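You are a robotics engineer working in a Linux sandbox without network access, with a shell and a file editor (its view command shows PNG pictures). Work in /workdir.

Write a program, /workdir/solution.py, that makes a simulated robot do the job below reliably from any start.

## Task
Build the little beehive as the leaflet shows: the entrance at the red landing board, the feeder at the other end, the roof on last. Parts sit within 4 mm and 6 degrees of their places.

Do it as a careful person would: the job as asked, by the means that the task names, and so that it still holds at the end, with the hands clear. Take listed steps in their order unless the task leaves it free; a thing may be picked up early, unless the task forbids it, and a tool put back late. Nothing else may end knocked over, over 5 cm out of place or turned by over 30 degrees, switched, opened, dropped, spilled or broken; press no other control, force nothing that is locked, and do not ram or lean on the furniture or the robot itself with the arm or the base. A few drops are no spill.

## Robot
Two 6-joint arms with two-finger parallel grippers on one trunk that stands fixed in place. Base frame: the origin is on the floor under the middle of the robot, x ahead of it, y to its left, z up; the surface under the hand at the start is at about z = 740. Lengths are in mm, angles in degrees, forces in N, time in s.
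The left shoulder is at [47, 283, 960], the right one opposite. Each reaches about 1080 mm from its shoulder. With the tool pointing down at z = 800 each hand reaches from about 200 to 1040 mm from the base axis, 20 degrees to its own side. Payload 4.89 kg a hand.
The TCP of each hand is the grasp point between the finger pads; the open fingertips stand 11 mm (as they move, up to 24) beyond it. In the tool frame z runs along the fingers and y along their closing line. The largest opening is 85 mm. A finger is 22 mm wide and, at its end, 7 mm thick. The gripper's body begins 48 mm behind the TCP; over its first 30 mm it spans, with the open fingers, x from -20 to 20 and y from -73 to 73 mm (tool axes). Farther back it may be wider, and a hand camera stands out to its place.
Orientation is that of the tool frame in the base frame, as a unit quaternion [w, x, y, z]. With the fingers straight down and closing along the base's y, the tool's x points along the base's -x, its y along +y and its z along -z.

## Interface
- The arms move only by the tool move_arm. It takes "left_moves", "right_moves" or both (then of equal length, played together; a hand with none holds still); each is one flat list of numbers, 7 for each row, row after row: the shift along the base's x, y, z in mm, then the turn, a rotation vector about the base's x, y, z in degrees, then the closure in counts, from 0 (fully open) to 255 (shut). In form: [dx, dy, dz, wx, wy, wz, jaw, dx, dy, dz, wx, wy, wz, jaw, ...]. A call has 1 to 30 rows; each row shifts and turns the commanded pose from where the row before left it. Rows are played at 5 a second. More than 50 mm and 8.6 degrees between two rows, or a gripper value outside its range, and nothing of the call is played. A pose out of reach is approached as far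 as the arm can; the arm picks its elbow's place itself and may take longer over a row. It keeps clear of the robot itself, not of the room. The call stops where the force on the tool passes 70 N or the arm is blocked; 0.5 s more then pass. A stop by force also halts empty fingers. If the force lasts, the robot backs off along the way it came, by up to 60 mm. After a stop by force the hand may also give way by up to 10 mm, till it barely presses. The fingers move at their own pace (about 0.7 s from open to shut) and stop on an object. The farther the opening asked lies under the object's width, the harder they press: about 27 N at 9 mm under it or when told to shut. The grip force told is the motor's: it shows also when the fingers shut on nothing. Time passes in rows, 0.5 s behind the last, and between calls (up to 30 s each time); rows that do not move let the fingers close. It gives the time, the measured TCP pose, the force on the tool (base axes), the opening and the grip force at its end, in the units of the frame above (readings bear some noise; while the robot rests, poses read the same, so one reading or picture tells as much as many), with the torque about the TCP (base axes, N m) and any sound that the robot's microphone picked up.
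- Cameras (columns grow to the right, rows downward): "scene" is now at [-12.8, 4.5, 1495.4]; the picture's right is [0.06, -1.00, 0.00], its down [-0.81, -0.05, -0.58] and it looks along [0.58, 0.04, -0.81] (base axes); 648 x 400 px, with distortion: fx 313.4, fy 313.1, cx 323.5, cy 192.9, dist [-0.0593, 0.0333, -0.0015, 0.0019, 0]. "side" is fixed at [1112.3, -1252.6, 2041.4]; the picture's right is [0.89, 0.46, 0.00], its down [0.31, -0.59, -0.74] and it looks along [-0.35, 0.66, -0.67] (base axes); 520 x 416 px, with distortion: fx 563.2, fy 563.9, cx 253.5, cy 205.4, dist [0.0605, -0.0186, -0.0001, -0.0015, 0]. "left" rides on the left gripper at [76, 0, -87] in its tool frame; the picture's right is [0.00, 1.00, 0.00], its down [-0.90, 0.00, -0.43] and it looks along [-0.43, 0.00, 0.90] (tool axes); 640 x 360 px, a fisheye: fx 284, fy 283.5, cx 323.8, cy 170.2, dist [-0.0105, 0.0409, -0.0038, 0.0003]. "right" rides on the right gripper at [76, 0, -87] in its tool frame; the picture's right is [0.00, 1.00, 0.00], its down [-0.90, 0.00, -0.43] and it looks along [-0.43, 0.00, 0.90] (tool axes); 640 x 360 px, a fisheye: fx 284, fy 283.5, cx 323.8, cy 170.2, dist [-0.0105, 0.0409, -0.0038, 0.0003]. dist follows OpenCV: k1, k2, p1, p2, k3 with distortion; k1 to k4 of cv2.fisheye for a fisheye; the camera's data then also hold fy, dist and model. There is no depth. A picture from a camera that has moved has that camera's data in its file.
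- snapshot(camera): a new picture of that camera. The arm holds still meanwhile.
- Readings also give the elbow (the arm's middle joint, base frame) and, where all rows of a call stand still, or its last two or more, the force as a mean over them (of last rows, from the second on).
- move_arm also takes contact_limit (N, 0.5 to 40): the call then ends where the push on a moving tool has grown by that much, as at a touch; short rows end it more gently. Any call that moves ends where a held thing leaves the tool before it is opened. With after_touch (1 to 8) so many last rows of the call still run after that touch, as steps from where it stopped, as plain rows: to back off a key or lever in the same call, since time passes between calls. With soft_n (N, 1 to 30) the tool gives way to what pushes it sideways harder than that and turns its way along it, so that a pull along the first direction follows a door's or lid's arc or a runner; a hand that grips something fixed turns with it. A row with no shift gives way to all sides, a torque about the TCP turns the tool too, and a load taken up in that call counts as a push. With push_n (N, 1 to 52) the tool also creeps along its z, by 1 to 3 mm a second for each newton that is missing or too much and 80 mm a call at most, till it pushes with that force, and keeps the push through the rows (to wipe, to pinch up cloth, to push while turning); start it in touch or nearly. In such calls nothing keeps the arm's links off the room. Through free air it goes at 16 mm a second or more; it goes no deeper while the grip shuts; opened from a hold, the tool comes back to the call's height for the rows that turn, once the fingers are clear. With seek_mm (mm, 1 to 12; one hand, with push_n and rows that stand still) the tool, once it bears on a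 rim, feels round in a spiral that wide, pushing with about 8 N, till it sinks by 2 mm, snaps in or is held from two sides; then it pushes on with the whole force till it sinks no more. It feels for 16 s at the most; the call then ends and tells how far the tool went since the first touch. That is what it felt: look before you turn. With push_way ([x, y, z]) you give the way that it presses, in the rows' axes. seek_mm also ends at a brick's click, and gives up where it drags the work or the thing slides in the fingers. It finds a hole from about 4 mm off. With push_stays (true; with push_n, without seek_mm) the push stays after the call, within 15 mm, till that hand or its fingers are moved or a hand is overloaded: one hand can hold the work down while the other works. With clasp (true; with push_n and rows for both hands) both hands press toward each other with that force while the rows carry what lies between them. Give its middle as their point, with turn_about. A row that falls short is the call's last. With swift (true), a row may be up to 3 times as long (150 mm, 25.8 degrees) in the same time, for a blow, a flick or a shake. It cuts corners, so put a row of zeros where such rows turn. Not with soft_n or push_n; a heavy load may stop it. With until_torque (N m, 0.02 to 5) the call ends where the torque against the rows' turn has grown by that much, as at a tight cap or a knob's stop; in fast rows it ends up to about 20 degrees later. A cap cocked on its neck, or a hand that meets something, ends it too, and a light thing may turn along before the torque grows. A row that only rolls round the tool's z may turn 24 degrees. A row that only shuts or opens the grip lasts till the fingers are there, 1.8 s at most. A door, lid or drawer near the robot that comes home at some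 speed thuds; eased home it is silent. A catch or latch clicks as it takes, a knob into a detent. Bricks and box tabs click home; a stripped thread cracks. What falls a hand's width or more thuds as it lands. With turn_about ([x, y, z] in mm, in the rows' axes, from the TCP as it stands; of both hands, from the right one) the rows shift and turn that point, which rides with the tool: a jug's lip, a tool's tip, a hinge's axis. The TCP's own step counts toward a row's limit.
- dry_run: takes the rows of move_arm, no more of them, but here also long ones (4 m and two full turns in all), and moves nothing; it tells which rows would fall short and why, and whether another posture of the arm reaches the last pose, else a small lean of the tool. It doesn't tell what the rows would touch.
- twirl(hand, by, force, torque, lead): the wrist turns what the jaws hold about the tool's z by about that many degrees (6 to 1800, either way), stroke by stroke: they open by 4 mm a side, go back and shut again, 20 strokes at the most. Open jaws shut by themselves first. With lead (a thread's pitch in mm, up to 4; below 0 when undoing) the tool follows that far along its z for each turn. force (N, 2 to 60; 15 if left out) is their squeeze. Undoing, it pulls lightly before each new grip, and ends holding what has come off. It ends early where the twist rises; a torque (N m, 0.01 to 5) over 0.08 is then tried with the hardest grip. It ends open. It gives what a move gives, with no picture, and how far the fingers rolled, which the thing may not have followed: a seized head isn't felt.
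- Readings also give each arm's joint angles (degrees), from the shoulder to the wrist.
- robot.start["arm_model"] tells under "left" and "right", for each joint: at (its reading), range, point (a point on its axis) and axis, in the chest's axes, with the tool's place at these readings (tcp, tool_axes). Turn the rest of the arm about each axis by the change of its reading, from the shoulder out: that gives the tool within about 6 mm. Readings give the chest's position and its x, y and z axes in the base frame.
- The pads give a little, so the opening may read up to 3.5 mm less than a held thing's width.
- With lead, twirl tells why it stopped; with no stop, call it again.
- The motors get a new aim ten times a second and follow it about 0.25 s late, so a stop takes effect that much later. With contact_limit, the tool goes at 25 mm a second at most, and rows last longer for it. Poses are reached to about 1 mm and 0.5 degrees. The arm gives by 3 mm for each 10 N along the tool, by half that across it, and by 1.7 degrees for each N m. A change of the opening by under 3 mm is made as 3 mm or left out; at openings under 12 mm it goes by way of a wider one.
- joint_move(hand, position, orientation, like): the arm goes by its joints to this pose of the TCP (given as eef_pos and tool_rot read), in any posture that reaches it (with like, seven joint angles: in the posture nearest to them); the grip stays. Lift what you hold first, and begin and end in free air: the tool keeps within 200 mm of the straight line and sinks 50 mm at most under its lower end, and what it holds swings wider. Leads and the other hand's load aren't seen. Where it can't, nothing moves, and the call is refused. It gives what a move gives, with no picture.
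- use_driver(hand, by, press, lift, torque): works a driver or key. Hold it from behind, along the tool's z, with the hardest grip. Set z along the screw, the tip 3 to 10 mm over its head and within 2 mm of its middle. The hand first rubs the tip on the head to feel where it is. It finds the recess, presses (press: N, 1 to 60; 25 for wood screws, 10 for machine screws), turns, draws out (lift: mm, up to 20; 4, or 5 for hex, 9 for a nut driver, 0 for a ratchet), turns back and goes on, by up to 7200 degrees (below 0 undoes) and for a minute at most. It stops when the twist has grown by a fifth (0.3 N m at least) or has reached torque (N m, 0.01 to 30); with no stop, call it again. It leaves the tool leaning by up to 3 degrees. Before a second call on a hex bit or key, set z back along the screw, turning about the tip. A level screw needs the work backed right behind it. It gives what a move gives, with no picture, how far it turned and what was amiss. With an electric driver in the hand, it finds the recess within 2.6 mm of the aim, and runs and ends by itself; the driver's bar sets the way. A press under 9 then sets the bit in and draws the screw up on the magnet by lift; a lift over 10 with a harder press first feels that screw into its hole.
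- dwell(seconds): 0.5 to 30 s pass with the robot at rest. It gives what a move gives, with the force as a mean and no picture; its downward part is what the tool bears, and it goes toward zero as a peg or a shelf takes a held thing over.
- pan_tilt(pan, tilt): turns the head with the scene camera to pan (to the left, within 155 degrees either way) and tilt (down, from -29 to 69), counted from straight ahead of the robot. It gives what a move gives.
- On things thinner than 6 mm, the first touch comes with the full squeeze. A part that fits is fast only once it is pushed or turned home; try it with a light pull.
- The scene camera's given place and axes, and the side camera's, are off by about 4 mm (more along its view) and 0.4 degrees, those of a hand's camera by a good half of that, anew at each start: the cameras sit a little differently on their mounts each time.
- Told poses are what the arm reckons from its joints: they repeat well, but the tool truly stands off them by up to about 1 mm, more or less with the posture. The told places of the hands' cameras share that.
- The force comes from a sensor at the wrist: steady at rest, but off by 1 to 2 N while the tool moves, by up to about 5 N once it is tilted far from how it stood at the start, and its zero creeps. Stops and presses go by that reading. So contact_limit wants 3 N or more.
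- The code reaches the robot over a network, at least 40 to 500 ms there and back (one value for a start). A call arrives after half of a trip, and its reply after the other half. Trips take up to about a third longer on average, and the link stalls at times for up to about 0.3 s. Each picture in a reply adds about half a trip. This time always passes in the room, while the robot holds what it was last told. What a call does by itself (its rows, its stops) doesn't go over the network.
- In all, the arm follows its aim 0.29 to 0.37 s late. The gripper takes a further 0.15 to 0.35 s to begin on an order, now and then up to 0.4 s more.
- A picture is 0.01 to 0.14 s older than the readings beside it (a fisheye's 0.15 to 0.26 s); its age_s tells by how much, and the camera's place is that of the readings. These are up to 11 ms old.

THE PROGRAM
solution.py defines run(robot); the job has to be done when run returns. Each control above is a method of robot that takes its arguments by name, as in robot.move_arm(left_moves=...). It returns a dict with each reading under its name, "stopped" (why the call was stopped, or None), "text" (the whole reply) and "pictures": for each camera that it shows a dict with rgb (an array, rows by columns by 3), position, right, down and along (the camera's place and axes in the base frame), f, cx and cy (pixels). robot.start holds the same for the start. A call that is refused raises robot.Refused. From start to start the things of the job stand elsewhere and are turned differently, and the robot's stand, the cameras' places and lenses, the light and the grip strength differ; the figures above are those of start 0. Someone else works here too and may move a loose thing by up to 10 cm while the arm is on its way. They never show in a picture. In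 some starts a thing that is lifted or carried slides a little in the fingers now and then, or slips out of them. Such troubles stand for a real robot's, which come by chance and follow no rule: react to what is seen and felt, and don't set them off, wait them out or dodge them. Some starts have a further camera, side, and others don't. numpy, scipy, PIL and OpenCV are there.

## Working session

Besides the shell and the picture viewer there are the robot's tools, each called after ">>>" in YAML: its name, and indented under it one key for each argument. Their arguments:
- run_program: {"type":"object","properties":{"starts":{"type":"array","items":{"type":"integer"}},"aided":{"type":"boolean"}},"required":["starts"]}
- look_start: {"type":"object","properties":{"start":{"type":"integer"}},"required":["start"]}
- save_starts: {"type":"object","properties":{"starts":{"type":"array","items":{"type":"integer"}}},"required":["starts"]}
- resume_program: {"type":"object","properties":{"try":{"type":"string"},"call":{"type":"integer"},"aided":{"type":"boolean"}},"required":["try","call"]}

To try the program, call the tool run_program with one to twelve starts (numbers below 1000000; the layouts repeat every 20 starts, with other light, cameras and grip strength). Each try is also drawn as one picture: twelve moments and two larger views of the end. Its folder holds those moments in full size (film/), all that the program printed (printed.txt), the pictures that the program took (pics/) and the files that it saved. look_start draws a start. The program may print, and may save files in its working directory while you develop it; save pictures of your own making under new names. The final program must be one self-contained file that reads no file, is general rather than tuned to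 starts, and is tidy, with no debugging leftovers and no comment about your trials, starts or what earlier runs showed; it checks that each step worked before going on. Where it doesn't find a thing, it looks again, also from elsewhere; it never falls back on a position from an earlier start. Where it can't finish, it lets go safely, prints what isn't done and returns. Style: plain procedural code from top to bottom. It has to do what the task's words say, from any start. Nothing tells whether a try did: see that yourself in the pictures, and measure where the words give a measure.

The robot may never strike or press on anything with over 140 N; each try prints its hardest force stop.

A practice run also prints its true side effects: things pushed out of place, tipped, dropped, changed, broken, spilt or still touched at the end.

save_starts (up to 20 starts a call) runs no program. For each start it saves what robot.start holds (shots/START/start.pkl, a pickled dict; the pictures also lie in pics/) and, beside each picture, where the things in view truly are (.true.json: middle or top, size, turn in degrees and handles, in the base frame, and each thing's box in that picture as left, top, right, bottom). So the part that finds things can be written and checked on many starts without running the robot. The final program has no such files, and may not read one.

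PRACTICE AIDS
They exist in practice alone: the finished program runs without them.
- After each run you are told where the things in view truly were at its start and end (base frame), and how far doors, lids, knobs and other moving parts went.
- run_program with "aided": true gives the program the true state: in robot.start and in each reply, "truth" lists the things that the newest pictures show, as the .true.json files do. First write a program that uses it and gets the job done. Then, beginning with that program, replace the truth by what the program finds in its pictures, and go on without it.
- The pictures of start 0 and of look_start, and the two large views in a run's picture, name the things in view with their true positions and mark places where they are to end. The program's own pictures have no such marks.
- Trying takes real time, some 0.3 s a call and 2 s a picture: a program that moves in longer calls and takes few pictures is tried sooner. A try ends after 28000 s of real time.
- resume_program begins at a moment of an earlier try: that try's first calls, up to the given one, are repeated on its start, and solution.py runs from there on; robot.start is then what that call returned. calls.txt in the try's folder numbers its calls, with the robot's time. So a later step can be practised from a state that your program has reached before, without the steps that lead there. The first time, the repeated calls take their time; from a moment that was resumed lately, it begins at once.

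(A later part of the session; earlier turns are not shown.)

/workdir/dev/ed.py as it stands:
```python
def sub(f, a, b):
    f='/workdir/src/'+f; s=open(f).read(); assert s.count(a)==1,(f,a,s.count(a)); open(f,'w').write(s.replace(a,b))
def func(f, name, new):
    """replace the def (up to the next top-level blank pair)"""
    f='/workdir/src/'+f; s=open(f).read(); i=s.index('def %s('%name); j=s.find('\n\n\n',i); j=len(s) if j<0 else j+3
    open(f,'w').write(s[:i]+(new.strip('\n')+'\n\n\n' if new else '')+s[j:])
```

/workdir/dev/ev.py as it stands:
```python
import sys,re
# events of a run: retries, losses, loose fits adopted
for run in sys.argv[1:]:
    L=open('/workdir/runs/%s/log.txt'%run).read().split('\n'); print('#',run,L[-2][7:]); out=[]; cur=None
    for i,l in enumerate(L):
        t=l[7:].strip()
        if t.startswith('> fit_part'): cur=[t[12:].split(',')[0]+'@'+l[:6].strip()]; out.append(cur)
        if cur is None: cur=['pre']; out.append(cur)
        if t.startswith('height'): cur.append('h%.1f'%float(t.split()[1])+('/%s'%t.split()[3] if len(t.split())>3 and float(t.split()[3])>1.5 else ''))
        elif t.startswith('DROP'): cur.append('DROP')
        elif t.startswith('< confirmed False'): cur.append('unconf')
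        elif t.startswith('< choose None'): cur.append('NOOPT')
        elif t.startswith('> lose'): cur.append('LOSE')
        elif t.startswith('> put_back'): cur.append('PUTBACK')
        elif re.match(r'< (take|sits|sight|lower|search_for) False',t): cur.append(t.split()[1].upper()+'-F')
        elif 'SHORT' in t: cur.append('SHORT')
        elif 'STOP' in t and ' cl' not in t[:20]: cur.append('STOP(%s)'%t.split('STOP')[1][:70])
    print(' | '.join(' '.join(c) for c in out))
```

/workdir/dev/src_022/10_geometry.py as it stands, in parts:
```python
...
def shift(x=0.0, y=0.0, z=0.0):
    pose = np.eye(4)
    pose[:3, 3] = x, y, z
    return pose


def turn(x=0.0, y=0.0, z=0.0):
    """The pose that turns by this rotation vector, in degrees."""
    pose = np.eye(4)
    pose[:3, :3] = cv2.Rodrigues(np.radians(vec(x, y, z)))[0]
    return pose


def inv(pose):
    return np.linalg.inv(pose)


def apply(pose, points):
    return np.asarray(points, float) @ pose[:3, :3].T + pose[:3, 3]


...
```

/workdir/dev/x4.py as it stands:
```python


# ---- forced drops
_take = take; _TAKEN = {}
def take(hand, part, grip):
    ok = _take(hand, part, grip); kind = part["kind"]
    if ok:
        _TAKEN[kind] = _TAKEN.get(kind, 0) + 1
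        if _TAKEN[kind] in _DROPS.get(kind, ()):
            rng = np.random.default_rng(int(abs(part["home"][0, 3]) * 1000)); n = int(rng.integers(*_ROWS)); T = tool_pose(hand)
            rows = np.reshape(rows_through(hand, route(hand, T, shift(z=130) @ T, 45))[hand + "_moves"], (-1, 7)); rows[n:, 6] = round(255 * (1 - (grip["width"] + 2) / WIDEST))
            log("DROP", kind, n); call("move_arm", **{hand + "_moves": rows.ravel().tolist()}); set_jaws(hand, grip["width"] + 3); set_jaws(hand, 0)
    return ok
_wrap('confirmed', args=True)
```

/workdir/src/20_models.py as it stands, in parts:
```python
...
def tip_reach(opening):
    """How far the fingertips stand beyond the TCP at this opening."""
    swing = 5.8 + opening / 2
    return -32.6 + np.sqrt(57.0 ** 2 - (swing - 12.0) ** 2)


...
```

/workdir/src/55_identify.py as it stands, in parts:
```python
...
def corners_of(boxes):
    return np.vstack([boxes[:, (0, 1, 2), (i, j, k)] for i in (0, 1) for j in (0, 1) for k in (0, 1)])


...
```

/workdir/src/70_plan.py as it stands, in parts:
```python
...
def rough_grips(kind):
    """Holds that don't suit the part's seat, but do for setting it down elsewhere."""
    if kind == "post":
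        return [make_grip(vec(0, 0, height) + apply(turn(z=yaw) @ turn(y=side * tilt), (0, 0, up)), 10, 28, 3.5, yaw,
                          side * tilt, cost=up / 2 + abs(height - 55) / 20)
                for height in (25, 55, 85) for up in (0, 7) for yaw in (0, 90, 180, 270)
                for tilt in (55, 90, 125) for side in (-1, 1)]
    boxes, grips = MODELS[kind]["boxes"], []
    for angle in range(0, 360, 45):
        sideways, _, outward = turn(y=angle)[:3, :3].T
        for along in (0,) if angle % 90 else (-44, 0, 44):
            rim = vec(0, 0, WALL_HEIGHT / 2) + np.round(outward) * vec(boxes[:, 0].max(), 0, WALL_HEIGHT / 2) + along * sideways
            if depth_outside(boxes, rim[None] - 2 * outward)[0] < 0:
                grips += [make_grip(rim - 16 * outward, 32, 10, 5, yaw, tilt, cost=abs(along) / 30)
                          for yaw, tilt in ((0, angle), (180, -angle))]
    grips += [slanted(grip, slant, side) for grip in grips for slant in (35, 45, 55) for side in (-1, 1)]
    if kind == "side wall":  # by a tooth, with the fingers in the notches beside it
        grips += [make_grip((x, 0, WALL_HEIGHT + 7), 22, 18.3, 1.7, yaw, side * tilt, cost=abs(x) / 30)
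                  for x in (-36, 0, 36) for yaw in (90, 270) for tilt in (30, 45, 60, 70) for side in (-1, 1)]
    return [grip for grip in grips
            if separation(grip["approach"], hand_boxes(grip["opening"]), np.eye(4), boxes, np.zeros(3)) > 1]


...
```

```bash
cd /workdir; python dev/ev.py 023_start63; grep -n -A70 "> set_anew" runs/023_start63/log.txt | cut -c1-210 | head -100
```

```text
# 023_start63  END real 1020 cpu 106
pre LOSE | plain wall@498.5 NOOPT LOSE TAKE-F NOOPT LOSE TAKE-F NOOPT h13.4 h0.1 h100.5 h-1.9 | entrance wall@776.5 h100.0 h0.2 | slide@826.8 NOOPT NOOPT NOOPT h31.2 h22.0 h-0.5
37: 498.5   > set_anew (plain wall[479.9, 359.1, 765.5, 87.2, -13.3, 100.4]m0.55)
38- 498.5    > choose 
39- 498.5    < choose (left, plain wall[479.9, 359.1, 765.5, 87.2, -13.3, 100.4]m0.55, grip[53.1, -0.0, 104.6, 180.0, 45.0, -0.0], [0.0, 0.0, 0.0, 0.0, 0.0, 0.0])
40- 498.5    > take (left, plain wall[479.9, 359.1, 765.5, 87.2, -13.3, 100.4]m0.55, grip[53.1, -0.0, 104.6, 180.0, 45.0, -0.0])
41- 506.7     . 17 l 24  [598.2, 454.2, 825.8] err [0.3, 0.7, -0.2] [-0.2, -0.1, 0.1] F [1.7, -0.1, 0.0] [-0.02, 0.16, -0.16] w 85.2 0.0 
42- 506.7     LOOK 208 left 
43- 506.7     fit plain wall  d [-0.38, 0.07, -0.4, -0.54, 0.55, 0.37] sup 0.54 n 139 [480.0, 358.3, 764.6, 86.7, -12.7, 100.9]
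44- 509.4     . 19 l 4  [598.3, 454.2, 825.8] err [0.1, 0.0, 0.0] [0.0, 0.0, -0.0] F [1.5, -0.1, -0.1] [-0.03, 0.17, -0.15] w 33.2 0.0 
45- 511.0     . 20 l 4  [591.2, 447.7, 816.4] err [0.4, 0.6, 0.1] [0.2, 0.0, 0.3] F [2.0, 0.2, -0.2] [-0.06, 0.22, -0.17] w 33.2 0.0 
46- 514.6     . 21 l 14 cl6 [575.0, 427.7, 790.4] err [0.5, -0.5, -0.1] [-0.2, 0.1, -0.2] F [2.3, -0.3, 0.0] [-0.01, 0.24, -0.23] w 33.2 0.0 
47- 516.5     . 22 l 4  [575.3, 428.2, 791.8] err [0.3, 0.5, 1.4] [-1.0, 0.6, 0.2] F [4.4, 0.6, 4.2] [-0.54, 0.54, -0.11] w 23.6 30.0 
48- 520.3     . 23 l 15  [564.0, 399.3, 850.2] err [1.8, 1.4, 2.2] [0.1, -0.3, 0.1] F [7.5, 4.2, 8.3] [-0.65, 0.43, -0.11] w 13.3 30.0 
49- 523.1     . 24 l 4  [563.8, 399.5, 851.5] err [-0.2, 0.2, 1.3] [-0.8, 0.4, 0.1] F [1.9, 0.0, -1.1] [-0.11, 0.23, -0.18] w 33.5 0.0 
50- 525.3     . 25 l 7  [594.4, 452.2, 820.7] err [-2.3, -1.8, -5.0] [1.6, -0.6, -0.3] F [1.7, -0.8, -0.6] [0.0, 0.2, -0.19] w 33.5 0.0 
51- 525.3     > lose (plain wall[480.0, 358.3, 764.6, 86.7, -12.7, 100.9]m0.54)
52- 525.3      > search_for (plain wall, [480.0, 358.3, 764.6, 86.7, -12.7, 100.9])
53- 531.9       . 26 l 29  [479.3, 356.8, 1059.6] err [-0.7, -1.5, -0.1] [-0.3, -0.0, -0.2] F [0.6, 0.4, -0.2] [-0.04, 0.09, 0.02] w 85.2 0.0 
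54- 531.9       LOOK 209 left 
55- 536.2       . 28 l 16  [480.3, 358.0, 1059.6] err [0.3, -0.3, -0.1] [0.2, -0.2, 0.2] F [-0.2, 0.0, -0.1] [-0.01, -0.01, 0.01] w 85.2 0.0 
56- 536.2       LOOK 210 left 
57- 540.5       . 30 l 16  [480.3, 357.8, 1059.7] err [0.3, -0.5, -0.0] [-0.1, -0.2, -0.2] F [-0.4, -0.3, -0.2] [0.04, -0.07, 0.01] w 85.2 0.0 
58- 540.5       LOOK 211 left 
59- 540.5       > find 
60- 540.5       < find (plain wall[484.0, 349.1, 765.7, 89.9, -11.4, 101.6]m0.68)
61- 540.5       > confirmed (plain wall[484.0, 349.1, 765.7, 89.9, -11.4, 101.6]m0.68, (view, view, view))
62- 575.2        . 32 l 30  [573.0, 326.3, 1059.4] err [1.3, -0.0, -0.3] [-0.0, -0.2, -0.0] F [-0.9, -1.6, -0.6] [0.25, -0.08, -0.08] w 85.2 0.0 
63- 577.7        . 33 l 9  [571.4, 326.8, 897.7] err [-0.3, 0.5, 0.4] [-0.1, -0.1, 0.1] F [-0.3, -1.4, -0.3] [0.22, -0.03, -0.04] w 85.2 0.0 
64- 577.7        LOOK 212 left 
65- 582.6        . 35 l 19  [505.3, 326.7, 897.2] err [1.3, 0.4, -0.1] [0.1, -0.2, 0.2] F [-0.5, 0.0, -0.1] [0.02, -0.08, 0.01] w 85.2 0.0 
66- 582.6        LOOK 213 left 
67- 587.5        . 37 l 19  [503.3, 393.1, 897.5] err [-0.7, -1.0, 0.2] [0.3, -0.1, 0.0] F [0.3, 0.8, -0.2] [-0.15, 0.02, -0.04] w 85.2 0.0 
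68- 587.5        LOOK 214 left 
69- 592.4        . 39 l 19  [572.2, 394.7, 897.3] err [0.5, 0.6, -0.0] [-0.0, 0.4, -0.2] F [0.7, 0.1, -0.6] [-0.05, 0.11, -0.04] w 85.2 0.0 
70- 592.4        LOOK 215 left 
71- 592.4        fit plain wall  d [-0.49, 0.12, 1.23, 0.04, -2.78, 0.33] sup 0.54 n 646 [484.0, 348.3, 767.0, 90.0, -14.2, 102.0]
72- 592.4        fit plain wall  d [0.1, 0.72, 0.14, 1.64, -4.48, -3.07] sup 0.26 n 648 [545.2, 305.7, 756.7, 80.4, -4.4, -171.5]
73- 592.4        fit rails  d [0.01, 0.05, 0.23, -0.0, 0.0, 0.0] sup 0.35 n 74 [484.3, 348.3, 767.0, 90.0, -14.2, 102.0]
74- 592.4        fit rails  d [-0.22, 0.33, -0.6, 0.0, -0.0, -0.0] sup 0.11 n 588 [483.4, 348.5, 766.7, -90.0, 14.2, -78.0]
75- 592.4        fit rails  d [0.14, -0.12, 0.66, -0.0, 0.0, 0.0] sup 0.31 n 66 [591.0, 370.8, 766.9, 90.0, 14.2, -78.0]
76- 592.4        fit rails  d [-0.54, -0.16, 0.62, 0.0, -0.0, -0.0] sup 0.05 n 623 [591.2, 370.4, 767.0, -90.0, -14.2, 102.0]
77- 592.4        fit notch  d [-0.14, 0.16, 0.0, -0.0, -0.0, -0.0] sup 0.03 n 141 [484.1, 348.1, 767.1, 90.0, -14.2, 102.0]
78- 592.4        fit notch  d [0.23, -0.15, 0.0, 0.0, 0.0, -0.0] sup 0.04 n 141 [484.1, 348.0, 767.0, -90.0, 14.2, -78.0]
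79- 592.4        fit notch  d [0.08, 0.13, 0.0, -0.0, 0.0, 0.0] sup 0.02 n 150 [591.7, 371.0, 767.1, 90.0, 14.2, -78.0]
80- 592.4        fit notch  d [-0.1, -0.12, 0.0, 0.0, -0.0, 0.0] sup 0.02 n 150 [591.7, 371.0, 767.1, -90.0, -14.2, 102.0]
81- 592.4       < confirmed True plain wall[484.0, 349.1, 765.7, 89.9, -11.4, 101.6]m0.68
82- 592.4      < search_for True
83- 592.4     < lose None
84- 592.4    < take False plain wall[480.0, 358.3, 764.6, 86.7, -12.7, 100.9]m0.54
85- 592.4   < set_anew True
86- 592.4   > choose 
87- 592.4   < choose None
88: 592.4   > set_anew (plain wall[484.0, 348.3, 767.0, 90.0, -14.2, 102.0]m0.54)
89- 592.4    > choose 
90- 592.4    < choose (left, plain wall[484.0, 348.3, 767.0, 90.0, -14.2, 102.0]m0.54, grip[53.1, -0.0, 104.6, 180.0, 45.0, -0.0], [0.0, 0.0, 0.0, 0.0, 0.0, 0.0])
91- 592.4    > take (left, plain wall[484.0, 348.3, 767.0, 90.0, -14.2, 102.0]m0.54, grip[53.1, -0.0, 104.6, 180.0, 45.0, -0.0])
92- 600.4     . 42 l 24  [598.8, 439.3, 830.9] err [0.1, -0.7, -0.2] [0.3, 0.1, -0.3] F [1.2, -0.4, -0.1] [0.03, 0.14, -0.11] w 85.2 0.0 
93- 600.4     LOOK 216 left 
94- 600.4     fit plain wall  d [-0.26, -1.83, -0.4, -0.03, 0.39, 0.0] sup 0.56 n 141 [485.9, 348.4, 766.5, 89.9, -13.8, 102.0]
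95- 603.1     . 44 l 4  [598.9, 439.3, 830.9] err [0.1, 0.0, 0.0] [0.0, -0.0, 0.0] F [1.2, -0.6, -0.1] [0.05, 0.14, -0.13] w 36.9 0.0 
96- 604.7     . 45 l 4  [594.5, 434.6, 819.8] err [-0.4, -0.6, 0.0] [0.2, 0.2, 0.3] F [1.8, -0.3, -0.2] [0.0, 0.21, -0.15] w 36.9 0.0 
97- 608.0     . 46 l 13 cl6 [580.0, 421.0, 791.0] err [0.3, 0.7, 0.3] [-0.3, -0.2, -0.3] F [1.5, -0.3, -0.2] [-0.01, 0.17, -0.13] w 36.9 0.0 
98- 610.2     . 47 l 4  [579.9, 420.8, 792.3] err [-0.1, -0.2, 1.3] [-1.1, 0.6, 0.2] F [2.2, 0.1, 2.9] [-0.59, 0.55, -0.07] w 25.1 29.0 
99- 614.6     . 48 l 18  [568.5, 378.1, 862.4] err [2.8, 2.3, 1.6] [0.7, -0.5, -0.1] F [6.6, 5.6, 6.4] [-0.35, 0.32, -0.15] w 13.3 30.0 
100- 617.4     . 49 l 4  [568.4, 377.9, 863.1] err [-0.1, -0.2, 0.7] [-0.6, 0.6, 0.2] F [1.6, 0.0, -1.7] [-0.09, 0.27, -0.12] w 36.9 0.0 
101- 619.8     . 50 l 8  [597.8, 439.3, 826.9] err [-2.6, -1.3, -3.4] [1.0, -0.4, 0.1] F [1.2, -0.6, -0.3] [0.02, 0.14, -0.14] w 36.9 0.0 
102- 619.8     > lose (plain wall[485.9, 348.4, 766.5, 89.9, -13.8, 102.0]m0.56)
103- 619.8      > search_for (plain wall, [485.9, 348.4, 766.5, 89.9, -13.8, 102.0])
104- 626.2       . 51 l 28  [486.2, 348.7, 1059.4] err [0.3, 0.3, -0.3] [-0.2, 0.1, -0.4] F [0.4, 0.4, -0.4] [-0.06, 0.04, 0.01] w 85.2 0.0 
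105- 626.2       LOOK 217 left 
106- 630.5       . 53 l 16  [486.1, 348.5, 1059.5] err [0.2, 0.1, -0.2] [0.1, 0.0, 0.2] F [0.3, 0.0, -0.4] [0.02, 0.04, 0.0] w 85.2 0.0 
107- 630.5       LOOK 218 left 
108- 634.7       . 55 l 16  [486.0, 348.3, 1060.1] err [0.1, -0.1, 0.4] [0.0, -0.2, -0.0] F [0.1, 0.0, 0.0] [-0.01, 0.01, 0.01] w 85.2 0.0 
109- 634.7       LOOK 219 left 
110- 634.7       > find 
111- 634.7       < find (plain wall[479.7, 324.4, 776.2, 96.7, -12.6, 104.6]m0.63, plain wall[504.3, 346.0, 745.4, 92.0, 0.4, 179.8]m0.32)
112- 634.7       > confirmed (plain wall[479.7, 324.4, 776.2, 96.7, -12.6, 104.6]m0.63, (view, view, view))
113- 665.6        . 57 l 30  [567.8, 304.6, 1059.5] err [1.8, -1.0, -0.6] [0.5, 0.2, -0.3] F [-0.8, -1.5, -0.7] [0.24, -0.06, -0.08] w 85.2 0.0 
114- 668.2        . 58 l 9  [565.5, 306.1, 902.1] err [-0.5, 0.5, 0.7] [-0.1, -0.3, 0.1] F [-0.5, -1.7, 0.0] [0.26, -0.07, -0.06] w 85.2 0.0 
115- 668.2        LOOK 220 left 
116- 673.0        . 60 l 19  [498.7, 306.2, 901.3] err [0.4, 0.6, -0.1] [0.1, 0.3, 0.1] F [-1.0, -0.2, 0.0] [0.06, -0.14, 0.01] w 85.2 0.0 
117- 673.0        LOOK 221 left 
118- 677.9        . 62 l 19  [498.7, 372.6, 901.1] err [0.4, -0.8, -0.3] [-0.0, -0.2, 0.0] F [-0.1, 0.5, 0.0] [-0.09, -0.04, -0.02] w 85.2 0.0 
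119- 677.9        LOOK 222 left 
120- 682.8        . 64 l 19  [565.6, 374.4, 901.3] err [-0.4, 1.0, -0.1] [0.2, 0.0, -0.0] F [0.4, -0.2, -0.3] [0.0, 0.06, -0.05] w 85.2 0.0 
121- 682.8        LOOK 223 left 
122- 682.8        fit plain wall  d [-0.1, -0.42, -0.28, 0.19, -1.17, 0.17] sup 0.52 n 590 [480.2, 324.1, 776.0, 96.9, -13.7, 104.8]
123- 682.8        fit plain wall  d [4.18, 3.51, 0.24, -1.48, -0.25, 0.15] sup 0.32 n 603 [542.7, 283.4, 756.8, 75.9, -6.8, -163.6]
124- 682.8        fit rails  d [0.13, 0.23, 1.59, -0.0, -0.0, 0.0] sup 0.29 n 77 [481.7, 324.6, 776.1, 96.9, -13.7, 104.8]
125- 682.8        fit rails  d [0.33, 0.58, -1.67, 0.0, -0.0, -0.0] sup 0.08 n 553 [478.6, 323.4, 775.6, -96.9, 13.7, -75.2]
126- 682.8        fit rails  d [-0.13, 0.18, 0.92, -0.0, 0.0, -0.0] sup 0.26 n 36 [584.1, 354.8, 763.5, 83.1, 13.7, -75.2]
127- 682.8        fit rails  d [-0.41, -0.05, -0.25, 0.0, 0.0, -0.0] sup 0.04 n 596 [585.3, 354.6, 763.1, -83.1, -13.7, 104.8]
128- 682.8        fit notch  d [-0.11, -0.08, -0.01, 0.0, -0.0, 0.0] sup 0.04 n 132 [480.2, 324.0, 775.9, 96.9, -13.7, 104.8]
129- 682.8        fit notch  d [0.05, 0.02, -0.01, -0.0, 0.0, 0.0] sup 0.04 n 132 [480.2, 324.1, 776.0, -96.9, 13.7, -75.2]
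130- 682.8        fit notch  d [0.03, 0.02, -0.01, -0.0, 0.0, -0.0] sup 0.01 n 144 [585.0, 354.9, 763.2, 83.1, 13.7, -75.2]
131- 682.8        fit notch  d [-0.03, -0.02, -0.01, 0.0, -0.0, -0.0] sup 0.01 n 144 [585.0, 354.9, 763.2, -83.1, -13.7, 104.8]
132- 682.8       < confirmed True plain wall[479.7, 324.4, 776.2, 96.7, -12.6, 104.6]m0.63
133- 682.8      < search_for True
134- 682.8     < lose None
135- 682.8    < take False plain wall[485.9, 348.4, 766.5, 89.9, -13.8, 102.0]m0.56
136- 682.8   < set_anew True
```

View /workdir/runs/023_start63/film.png

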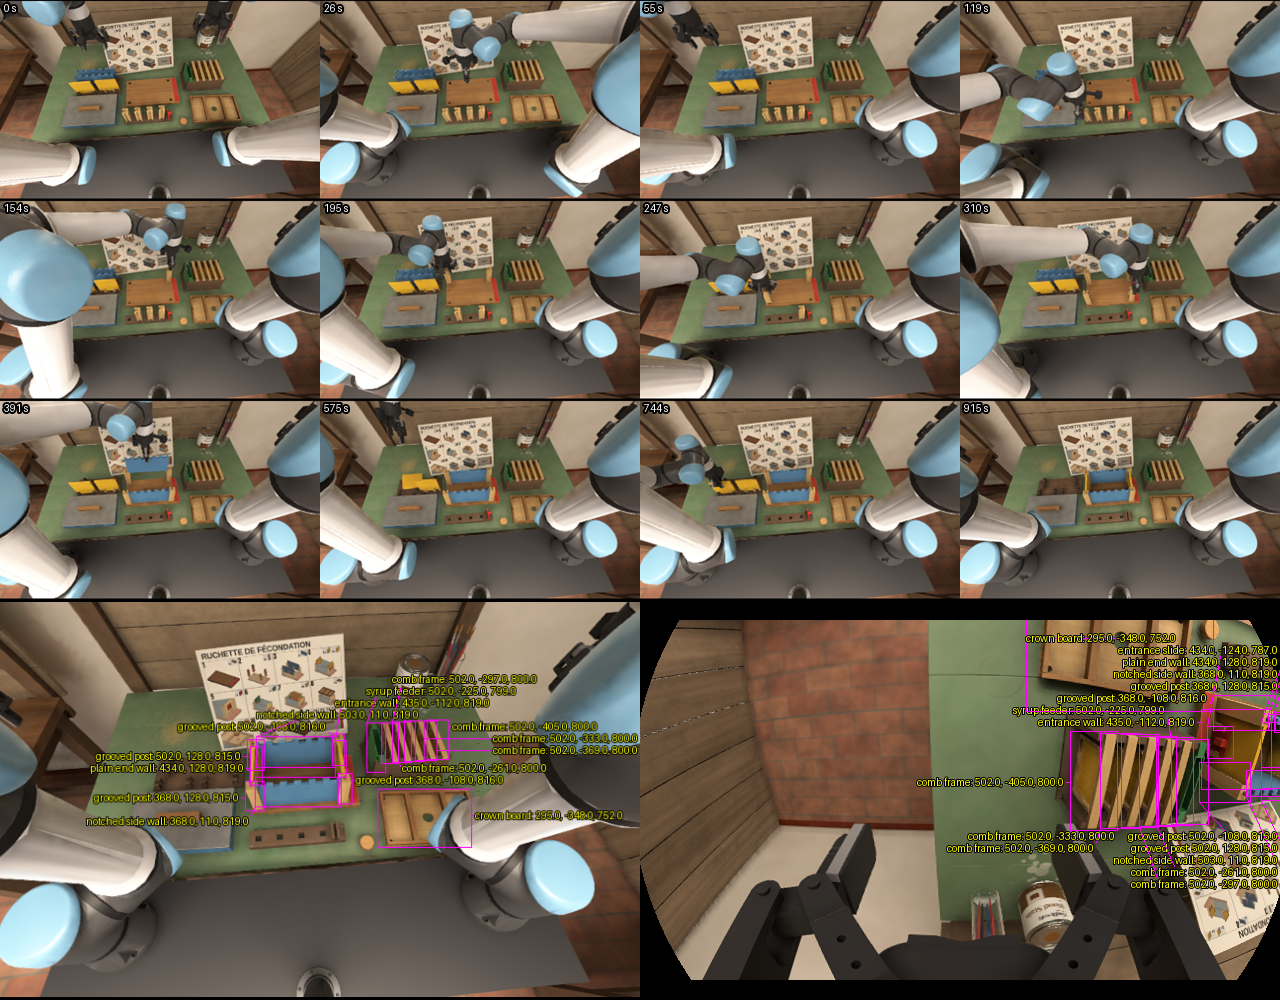

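```bash
cd /workdir; sed -n 137,200p runs/023_start63/log.txt | cut -c1-200; grep -n "def slanted" -A12 src/70_plan.py | head -3
```

```text
 682.8   > choose 
 682.8   < choose None
 682.8   > set_anew (plain wall[480.2, 324.1, 776.0, 96.9, -13.7, 104.8]m0.52)
 682.8    > choose 
 682.8    < choose (left, plain wall[480.2, 324.1, 776.0, 96.9, -13.7, 104.8]m0.52, grip[0.0, -0.0, 102.4, 180.0, 0.0, -0.0], [0.0, 0.0, 0.0, 0.0, 0.0, 0.0])
 682.8    > take (left, plain wall[480.2, 324.1, 776.0, 96.9, -13.7, 104.8]m0.52, grip[0.0, -0.0, 102.4, 180.0, 0.0, -0.0])
 690.2     . 67 l 20  [616.6, 349.8, 813.7] err [0.2, -0.6, -0.2] [-0.3, -0.0, -0.2] F [0.7, -2.4, -0.8] [0.26, 0.16, -0.25] w 85.2 0.0 
 690.2     LOOK 224 left 
 690.2     fit plain wall  d [-0.25, -0.63, -0.24, -1.56, 0.77, 0.19] sup 0.61 n 141 [480.7, 323.9, 774.3, 95.3, -13.0, 105.3]
 692.7     . 69 l 4  [616.6, 349.8, 813.8] err [0.0, 0.0, 0.1] [-0.0, -0.0, -0.0] F [0.9, -2.5, -0.9] [0.27, 0.19, -0.26] w 39.1 0.0 
 694.3     . 70 l 4  [606.9, 351.2, 806.7] err [-0.0, 0.4, 0.3] [-0.1, 0.2, 0.3] F [1.0, -2.2, -0.8] [0.25, 0.19, -0.24] w 39.1 0.0 
 697.8     . 71 l 14 cl6 [583.1, 350.6, 779.0] err [0.2, 0.0, -0.6] [-0.1, 0.2, 0.3] F [1.2, -2.5, -1.1] [0.28, 0.24, -0.26] w 39.1 0.0 
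 700.0     . 72 l 4  [584.0, 349.9, 781.6] err [0.9, -0.7, 2.6] [0.2, 0.7, -0.2] F [4.0, -3.7, 5.3] [0.17, 0.87, -0.12] w 26.0 30.0 
 704.8     . 73 l 20  [552.0, 320.7, 868.2] err [0.6, 0.6, -3.1] [0.5, -1.8, -0.0] F [4.6, -1.0, -3.5] [0.43, -0.21, -0.28] w 10.5 30.0 
 706.8     . 74 l 6  [550.8, 320.1, 894.1] err [-1.2, -0.6, 0.9] [-0.4, 0.9, 0.1] F [0.9, -2.2, -2.4] [0.26, 0.24, -0.24] w 9.9 29.0 
 706.8    < take True plain wall[0.2, 0.0, 102.1, 180.0, 0.0, -0.0]m0.61
 706.8    > deliver (plain wall[0.2, 0.0, 102.1, 180.0, 0.0, -0.0]m0.61, rack[468.4, 387.8, 746.6, 0.0, 0.0, 90.4], [0.0, 0.0, 0.0, 0.0, 0.0, 0.0])
 706.8     > lower (plain wall[0.2, 0.0, 102.1, 180.0, 0.0, -0.0]m0.61, rack[468.4, 387.8, 746.6, 0.0, 0.0, 90.4], [0.0, 0.0, 0.0, 0.0, 0.0, 0.0])
 711.6      . 75 l 20  [468.4, 387.5, 902.6] err [0.0, -0.1, -0.1] [0.2, 0.0, -0.1] F [0.1, -0.2, -0.4] [0.03, 0.01, 0.01] w 9.9 30.0 
 711.6      > sight (plain wall[0.2, 0.0, 102.1, 180.0, 0.0, -0.0]m0.61, rack[468.4, 387.8, 746.6, 0.0, 0.0, 90.4])
 711.6       LOOK 225 left TRUE plain end wall off [0.6, 0.2, -18.5] yaw 179.7 tilt 2
 711.6       best plain wall left 1 d [-0.2, -0.5, -0.1, 0.0, 0.1, 0.1] sup 0.26
 711.6       best plain wall left 8 d [0.5, 0.1, -19.9, -0.0, -0.0, -0.1] sup 0.60
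 711.6       best plain wall left 4 d [2.6, 0.1, -20.4, -0.0, 0.9, -0.1] sup 0.59
 711.6       best rack  1 d [0.0, 0.0, 0.0, 0.0, 0.0, -0.0] sup 0.00
 711.6       best rack  1 d [0.0, 0.0, 0.0, 0.0, 0.0, -0.0] sup 0.00
 711.6      < sight True
 713.6      . 77 l 4 cl8 [468.4, 387.5, 904.2] err [0.1, -0.6, -0.4] [0.2, 0.0, -0.1] F [-0.2, 0.2, -1.1] [-0.02, -0.04, -0.01] w 9.9 30.0 
 713.6      > sight (plain wall[-0.4, 0.1, 122.0, -180.0, -0.0, 0.1]m0.61, rack[468.4, 387.8, 746.6, 0.0, 0.0, 90.4])
 713.6       LOOK 226 left TRUE plain end wall off [0.5, 0.7, 1.8] yaw 179.8 tilt 1
 713.6       best plain wall left 1 d [0.2, 0.0, 0.0, -0.0, 0.1, -0.0] sup 0.61
 713.6       best plain wall left 8 d [-0.0, 0.0, -0.0, -0.0, 0.0, 0.0] sup 0.59
 713.6       best plain wall left 4 d [2.1, -0.0, -0.6, -0.0, 0.9, -0.1] sup 0.58
 713.6       best rack  1 d [0.0, 0.0, 0.0, 0.0, 0.0, -0.0] sup 0.00
 713.6       best rack  1 d [0.0, 0.0, 0.0, 0.0, 0.0, -0.0] sup 0.00
 713.6      < sight True
 716.1      . 79 l 6 cl8 [468.4, 388.8, 897.6] err [0.1, 0.4, 1.0] [-0.3, 0.0, -0.1] F [0.1, -0.1, -0.5] [0.03, 0.0, 0.01] w 9.9 30.0 
 719.7      . 80 l 14 cl8 [467.8, 389.0, 882.0] err [-0.5, 0.6, -0.6] [-0.3, 0.0, 0.3] F [-0.1, -0.1, -0.7] [0.02, -0.01, 0.0] w 9.9 30.0 
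 719.7      > sight (plain wall[-0.5, 0.1, 122.0, -180.0, 0.1, 0.1]m0.61, rack[468.4, 387.8, 746.6, 0.0, 0.0, 90.4])
 719.7       LOOK 227 left TRUE plain end wall off [0.1, -0.1, 1.0] yaw -179.7 tilt 0
 719.7       best plain wall left 1 d [0.1, 0.2, -0.0, 0.0, -0.1, -0.1] sup 0.70
 719.7       best plain wall left 8 d [-0.5, 0.2, 0.1, -0.0, -0.3, -0.0] sup 0.64
 719.7       best plain wall left 4 d [0.1, 0.2, -0.0, 0.0, -0.1, -0.1] sup 0.69
 719.7       best rack  1 d [0.0, 0.0, 0.0, 0.0, 0.0, -0.0] sup 0.00
 719.7       best rack  1 d [0.0, 0.0, 0.0, 0.0, 0.0, -0.0] sup 0.00
 719.7      < sight True
 719.7      height 13.36 lean 0.3
 721.7      . 82 l 4 cl10 [468.1, 388.0, 872.8] err [-0.0, -0.5, 0.2] [0.2, 0.1, -0.2] F [0.2, 0.0, -0.7] [0.02, 0.02, 0.0] w 9.9 30.0 
 723.9      . 83 l 7 cl10 [468.9, 388.2, 868.8] err [0.8, -0.3, 3.2] [0.1, -0.1, 0.1] F [-1.5, 0.6, 7.9] [-0.22, 0.03, -0.12] w 9.9 30.0 
 723.9      height 0.15 lean 0.1
 723.9     < lower True
 723.9     > let_go (plain wall[-0.7, 0.2, 122.0, -180.0, -0.0, 0.2]m0.61)
 726.2      . 84 l 4  [468.9, 388.2, 868.8] err [0.0, 0.0, 0.0] [-0.0, 0.2, 0.2] F [0.0, -0.2, 0.1] [0.03, -0.01, 0.01] w 13.9 0.0 
 728.4      . 85 l 7  [468.5, 388.2, 914.4] err [-0.3, 0.1, -3.4] [-0.1, -0.4, -0.3] F [-0.1, -0.3, -0.8] [0.05, -0.03, -0.01] w 13.9 0.0 
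 730.8      . 86 l 4  [468.5, 388.2, 914.3] err [0.0, 0.0, -0.1] [0.0, -0.0, -0.0] F [-0.1, -0.4, -0.8] [0.05, -0.03, -0.01] w 84.9 0.0 
 730.8     < let_go None
 730.8     LOOK 228 left 
 730.8     > sits (plain wall[469.3, 387.7, 746.8, -0.1, -0.1, 90.5]m0.61, rack[468.4, 387.8, 746.6, 0.0, 0.0, 90.4], [0.0, 0.0, 0.0, 0.0, 0.0, 0.0])
 730.8      best rack  1 d [0.0, 0.0, 0.0, 0.0, 0.0, -0.0] sup 0.00
 730.8      best rack  1 d [0.0, 0.0, 0.0, 0.0, 0.0, -0.0] sup 0.00
 730.8      best plain wall  1 d [0.1, -0.3, -0.2, 0.0, -0.0, 0.1] sup 0.59
 730.8      best plain wall  15 d [3.5, -0.0, 4.2, 0.0, 3.6, 0.0] sup 0.64
 730.8     < sits True plain wall[468.6, 388.0, 746.4, 0.0, -0.0, 90.5]m0.59
 730.8    < deliver True
62:def slanted(grip, slant, side):
63-    """This hold on a wall that lies flat: the hand comes at a slant and reaches under the rim with one finger.
64-    As it rises along the swing, the wall turns about its far rim into line with the fingers."""
```

```bash
cd /workdir; python - <<'EOF'
import sys; sys.path.insert(0,'dev')
from ed import *
func('70_plan.py','slanted','''
def slanted(grip, boxes, slant, side):
    """This hold on a wall that lies flat: the hand comes at a slant and reaches under the rim with one finger.
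    As it rises along the swing, the wall turns about its far rim into line with the fingers."""
    angle, width, rim = np.radians(slant), grip["width"], grip["pads"] @ shift(z=-grip["depth"] / 2)
    length = apply(inv(rim), corners_of(boxes))[:, 2].max()
    reach = (grip["depth"] - width * np.tan(angle)) * np.cos(angle)  # of the fingertips beyond the rim
    gap = (width + reach * np.sin(angle)) / np.cos(angle)
    approach = shift(y=-side * width / 2) @ turn(x=side * slant) @ shift(0, side * gap / 2, reach - tip_reach(gap))
    swing = [rim @ shift(0, side * (length * np.sin(a) + up), length * (1 - np.cos(a))) @ approach
             for a, up in ((0.35 * angle, 0), (0.7 * angle, 0), (angle, 0), (angle, 12))]
    return dict(grip, approach=rim @ approach, swing=swing, opening=gap + 7, cost=grip["cost"] + slant / 10)
''')
sub('70_plan.py','slanted(grip, slant, side) for grip in grips for slant','slanted(grip, boxes, slant, side) for grip in grips for slant')
EOF
echo '_DROPS = {"side wall": (1,), "plain wall": (1,), "entrance wall": (1,)}; _ROWS = (1, 4); STEPS = STEPS[:8]' > dev/x4c.py; dev/build.sh dev/tail.py dev/x4.py dev/x4c.py
```

```text
1701 solution.py
```

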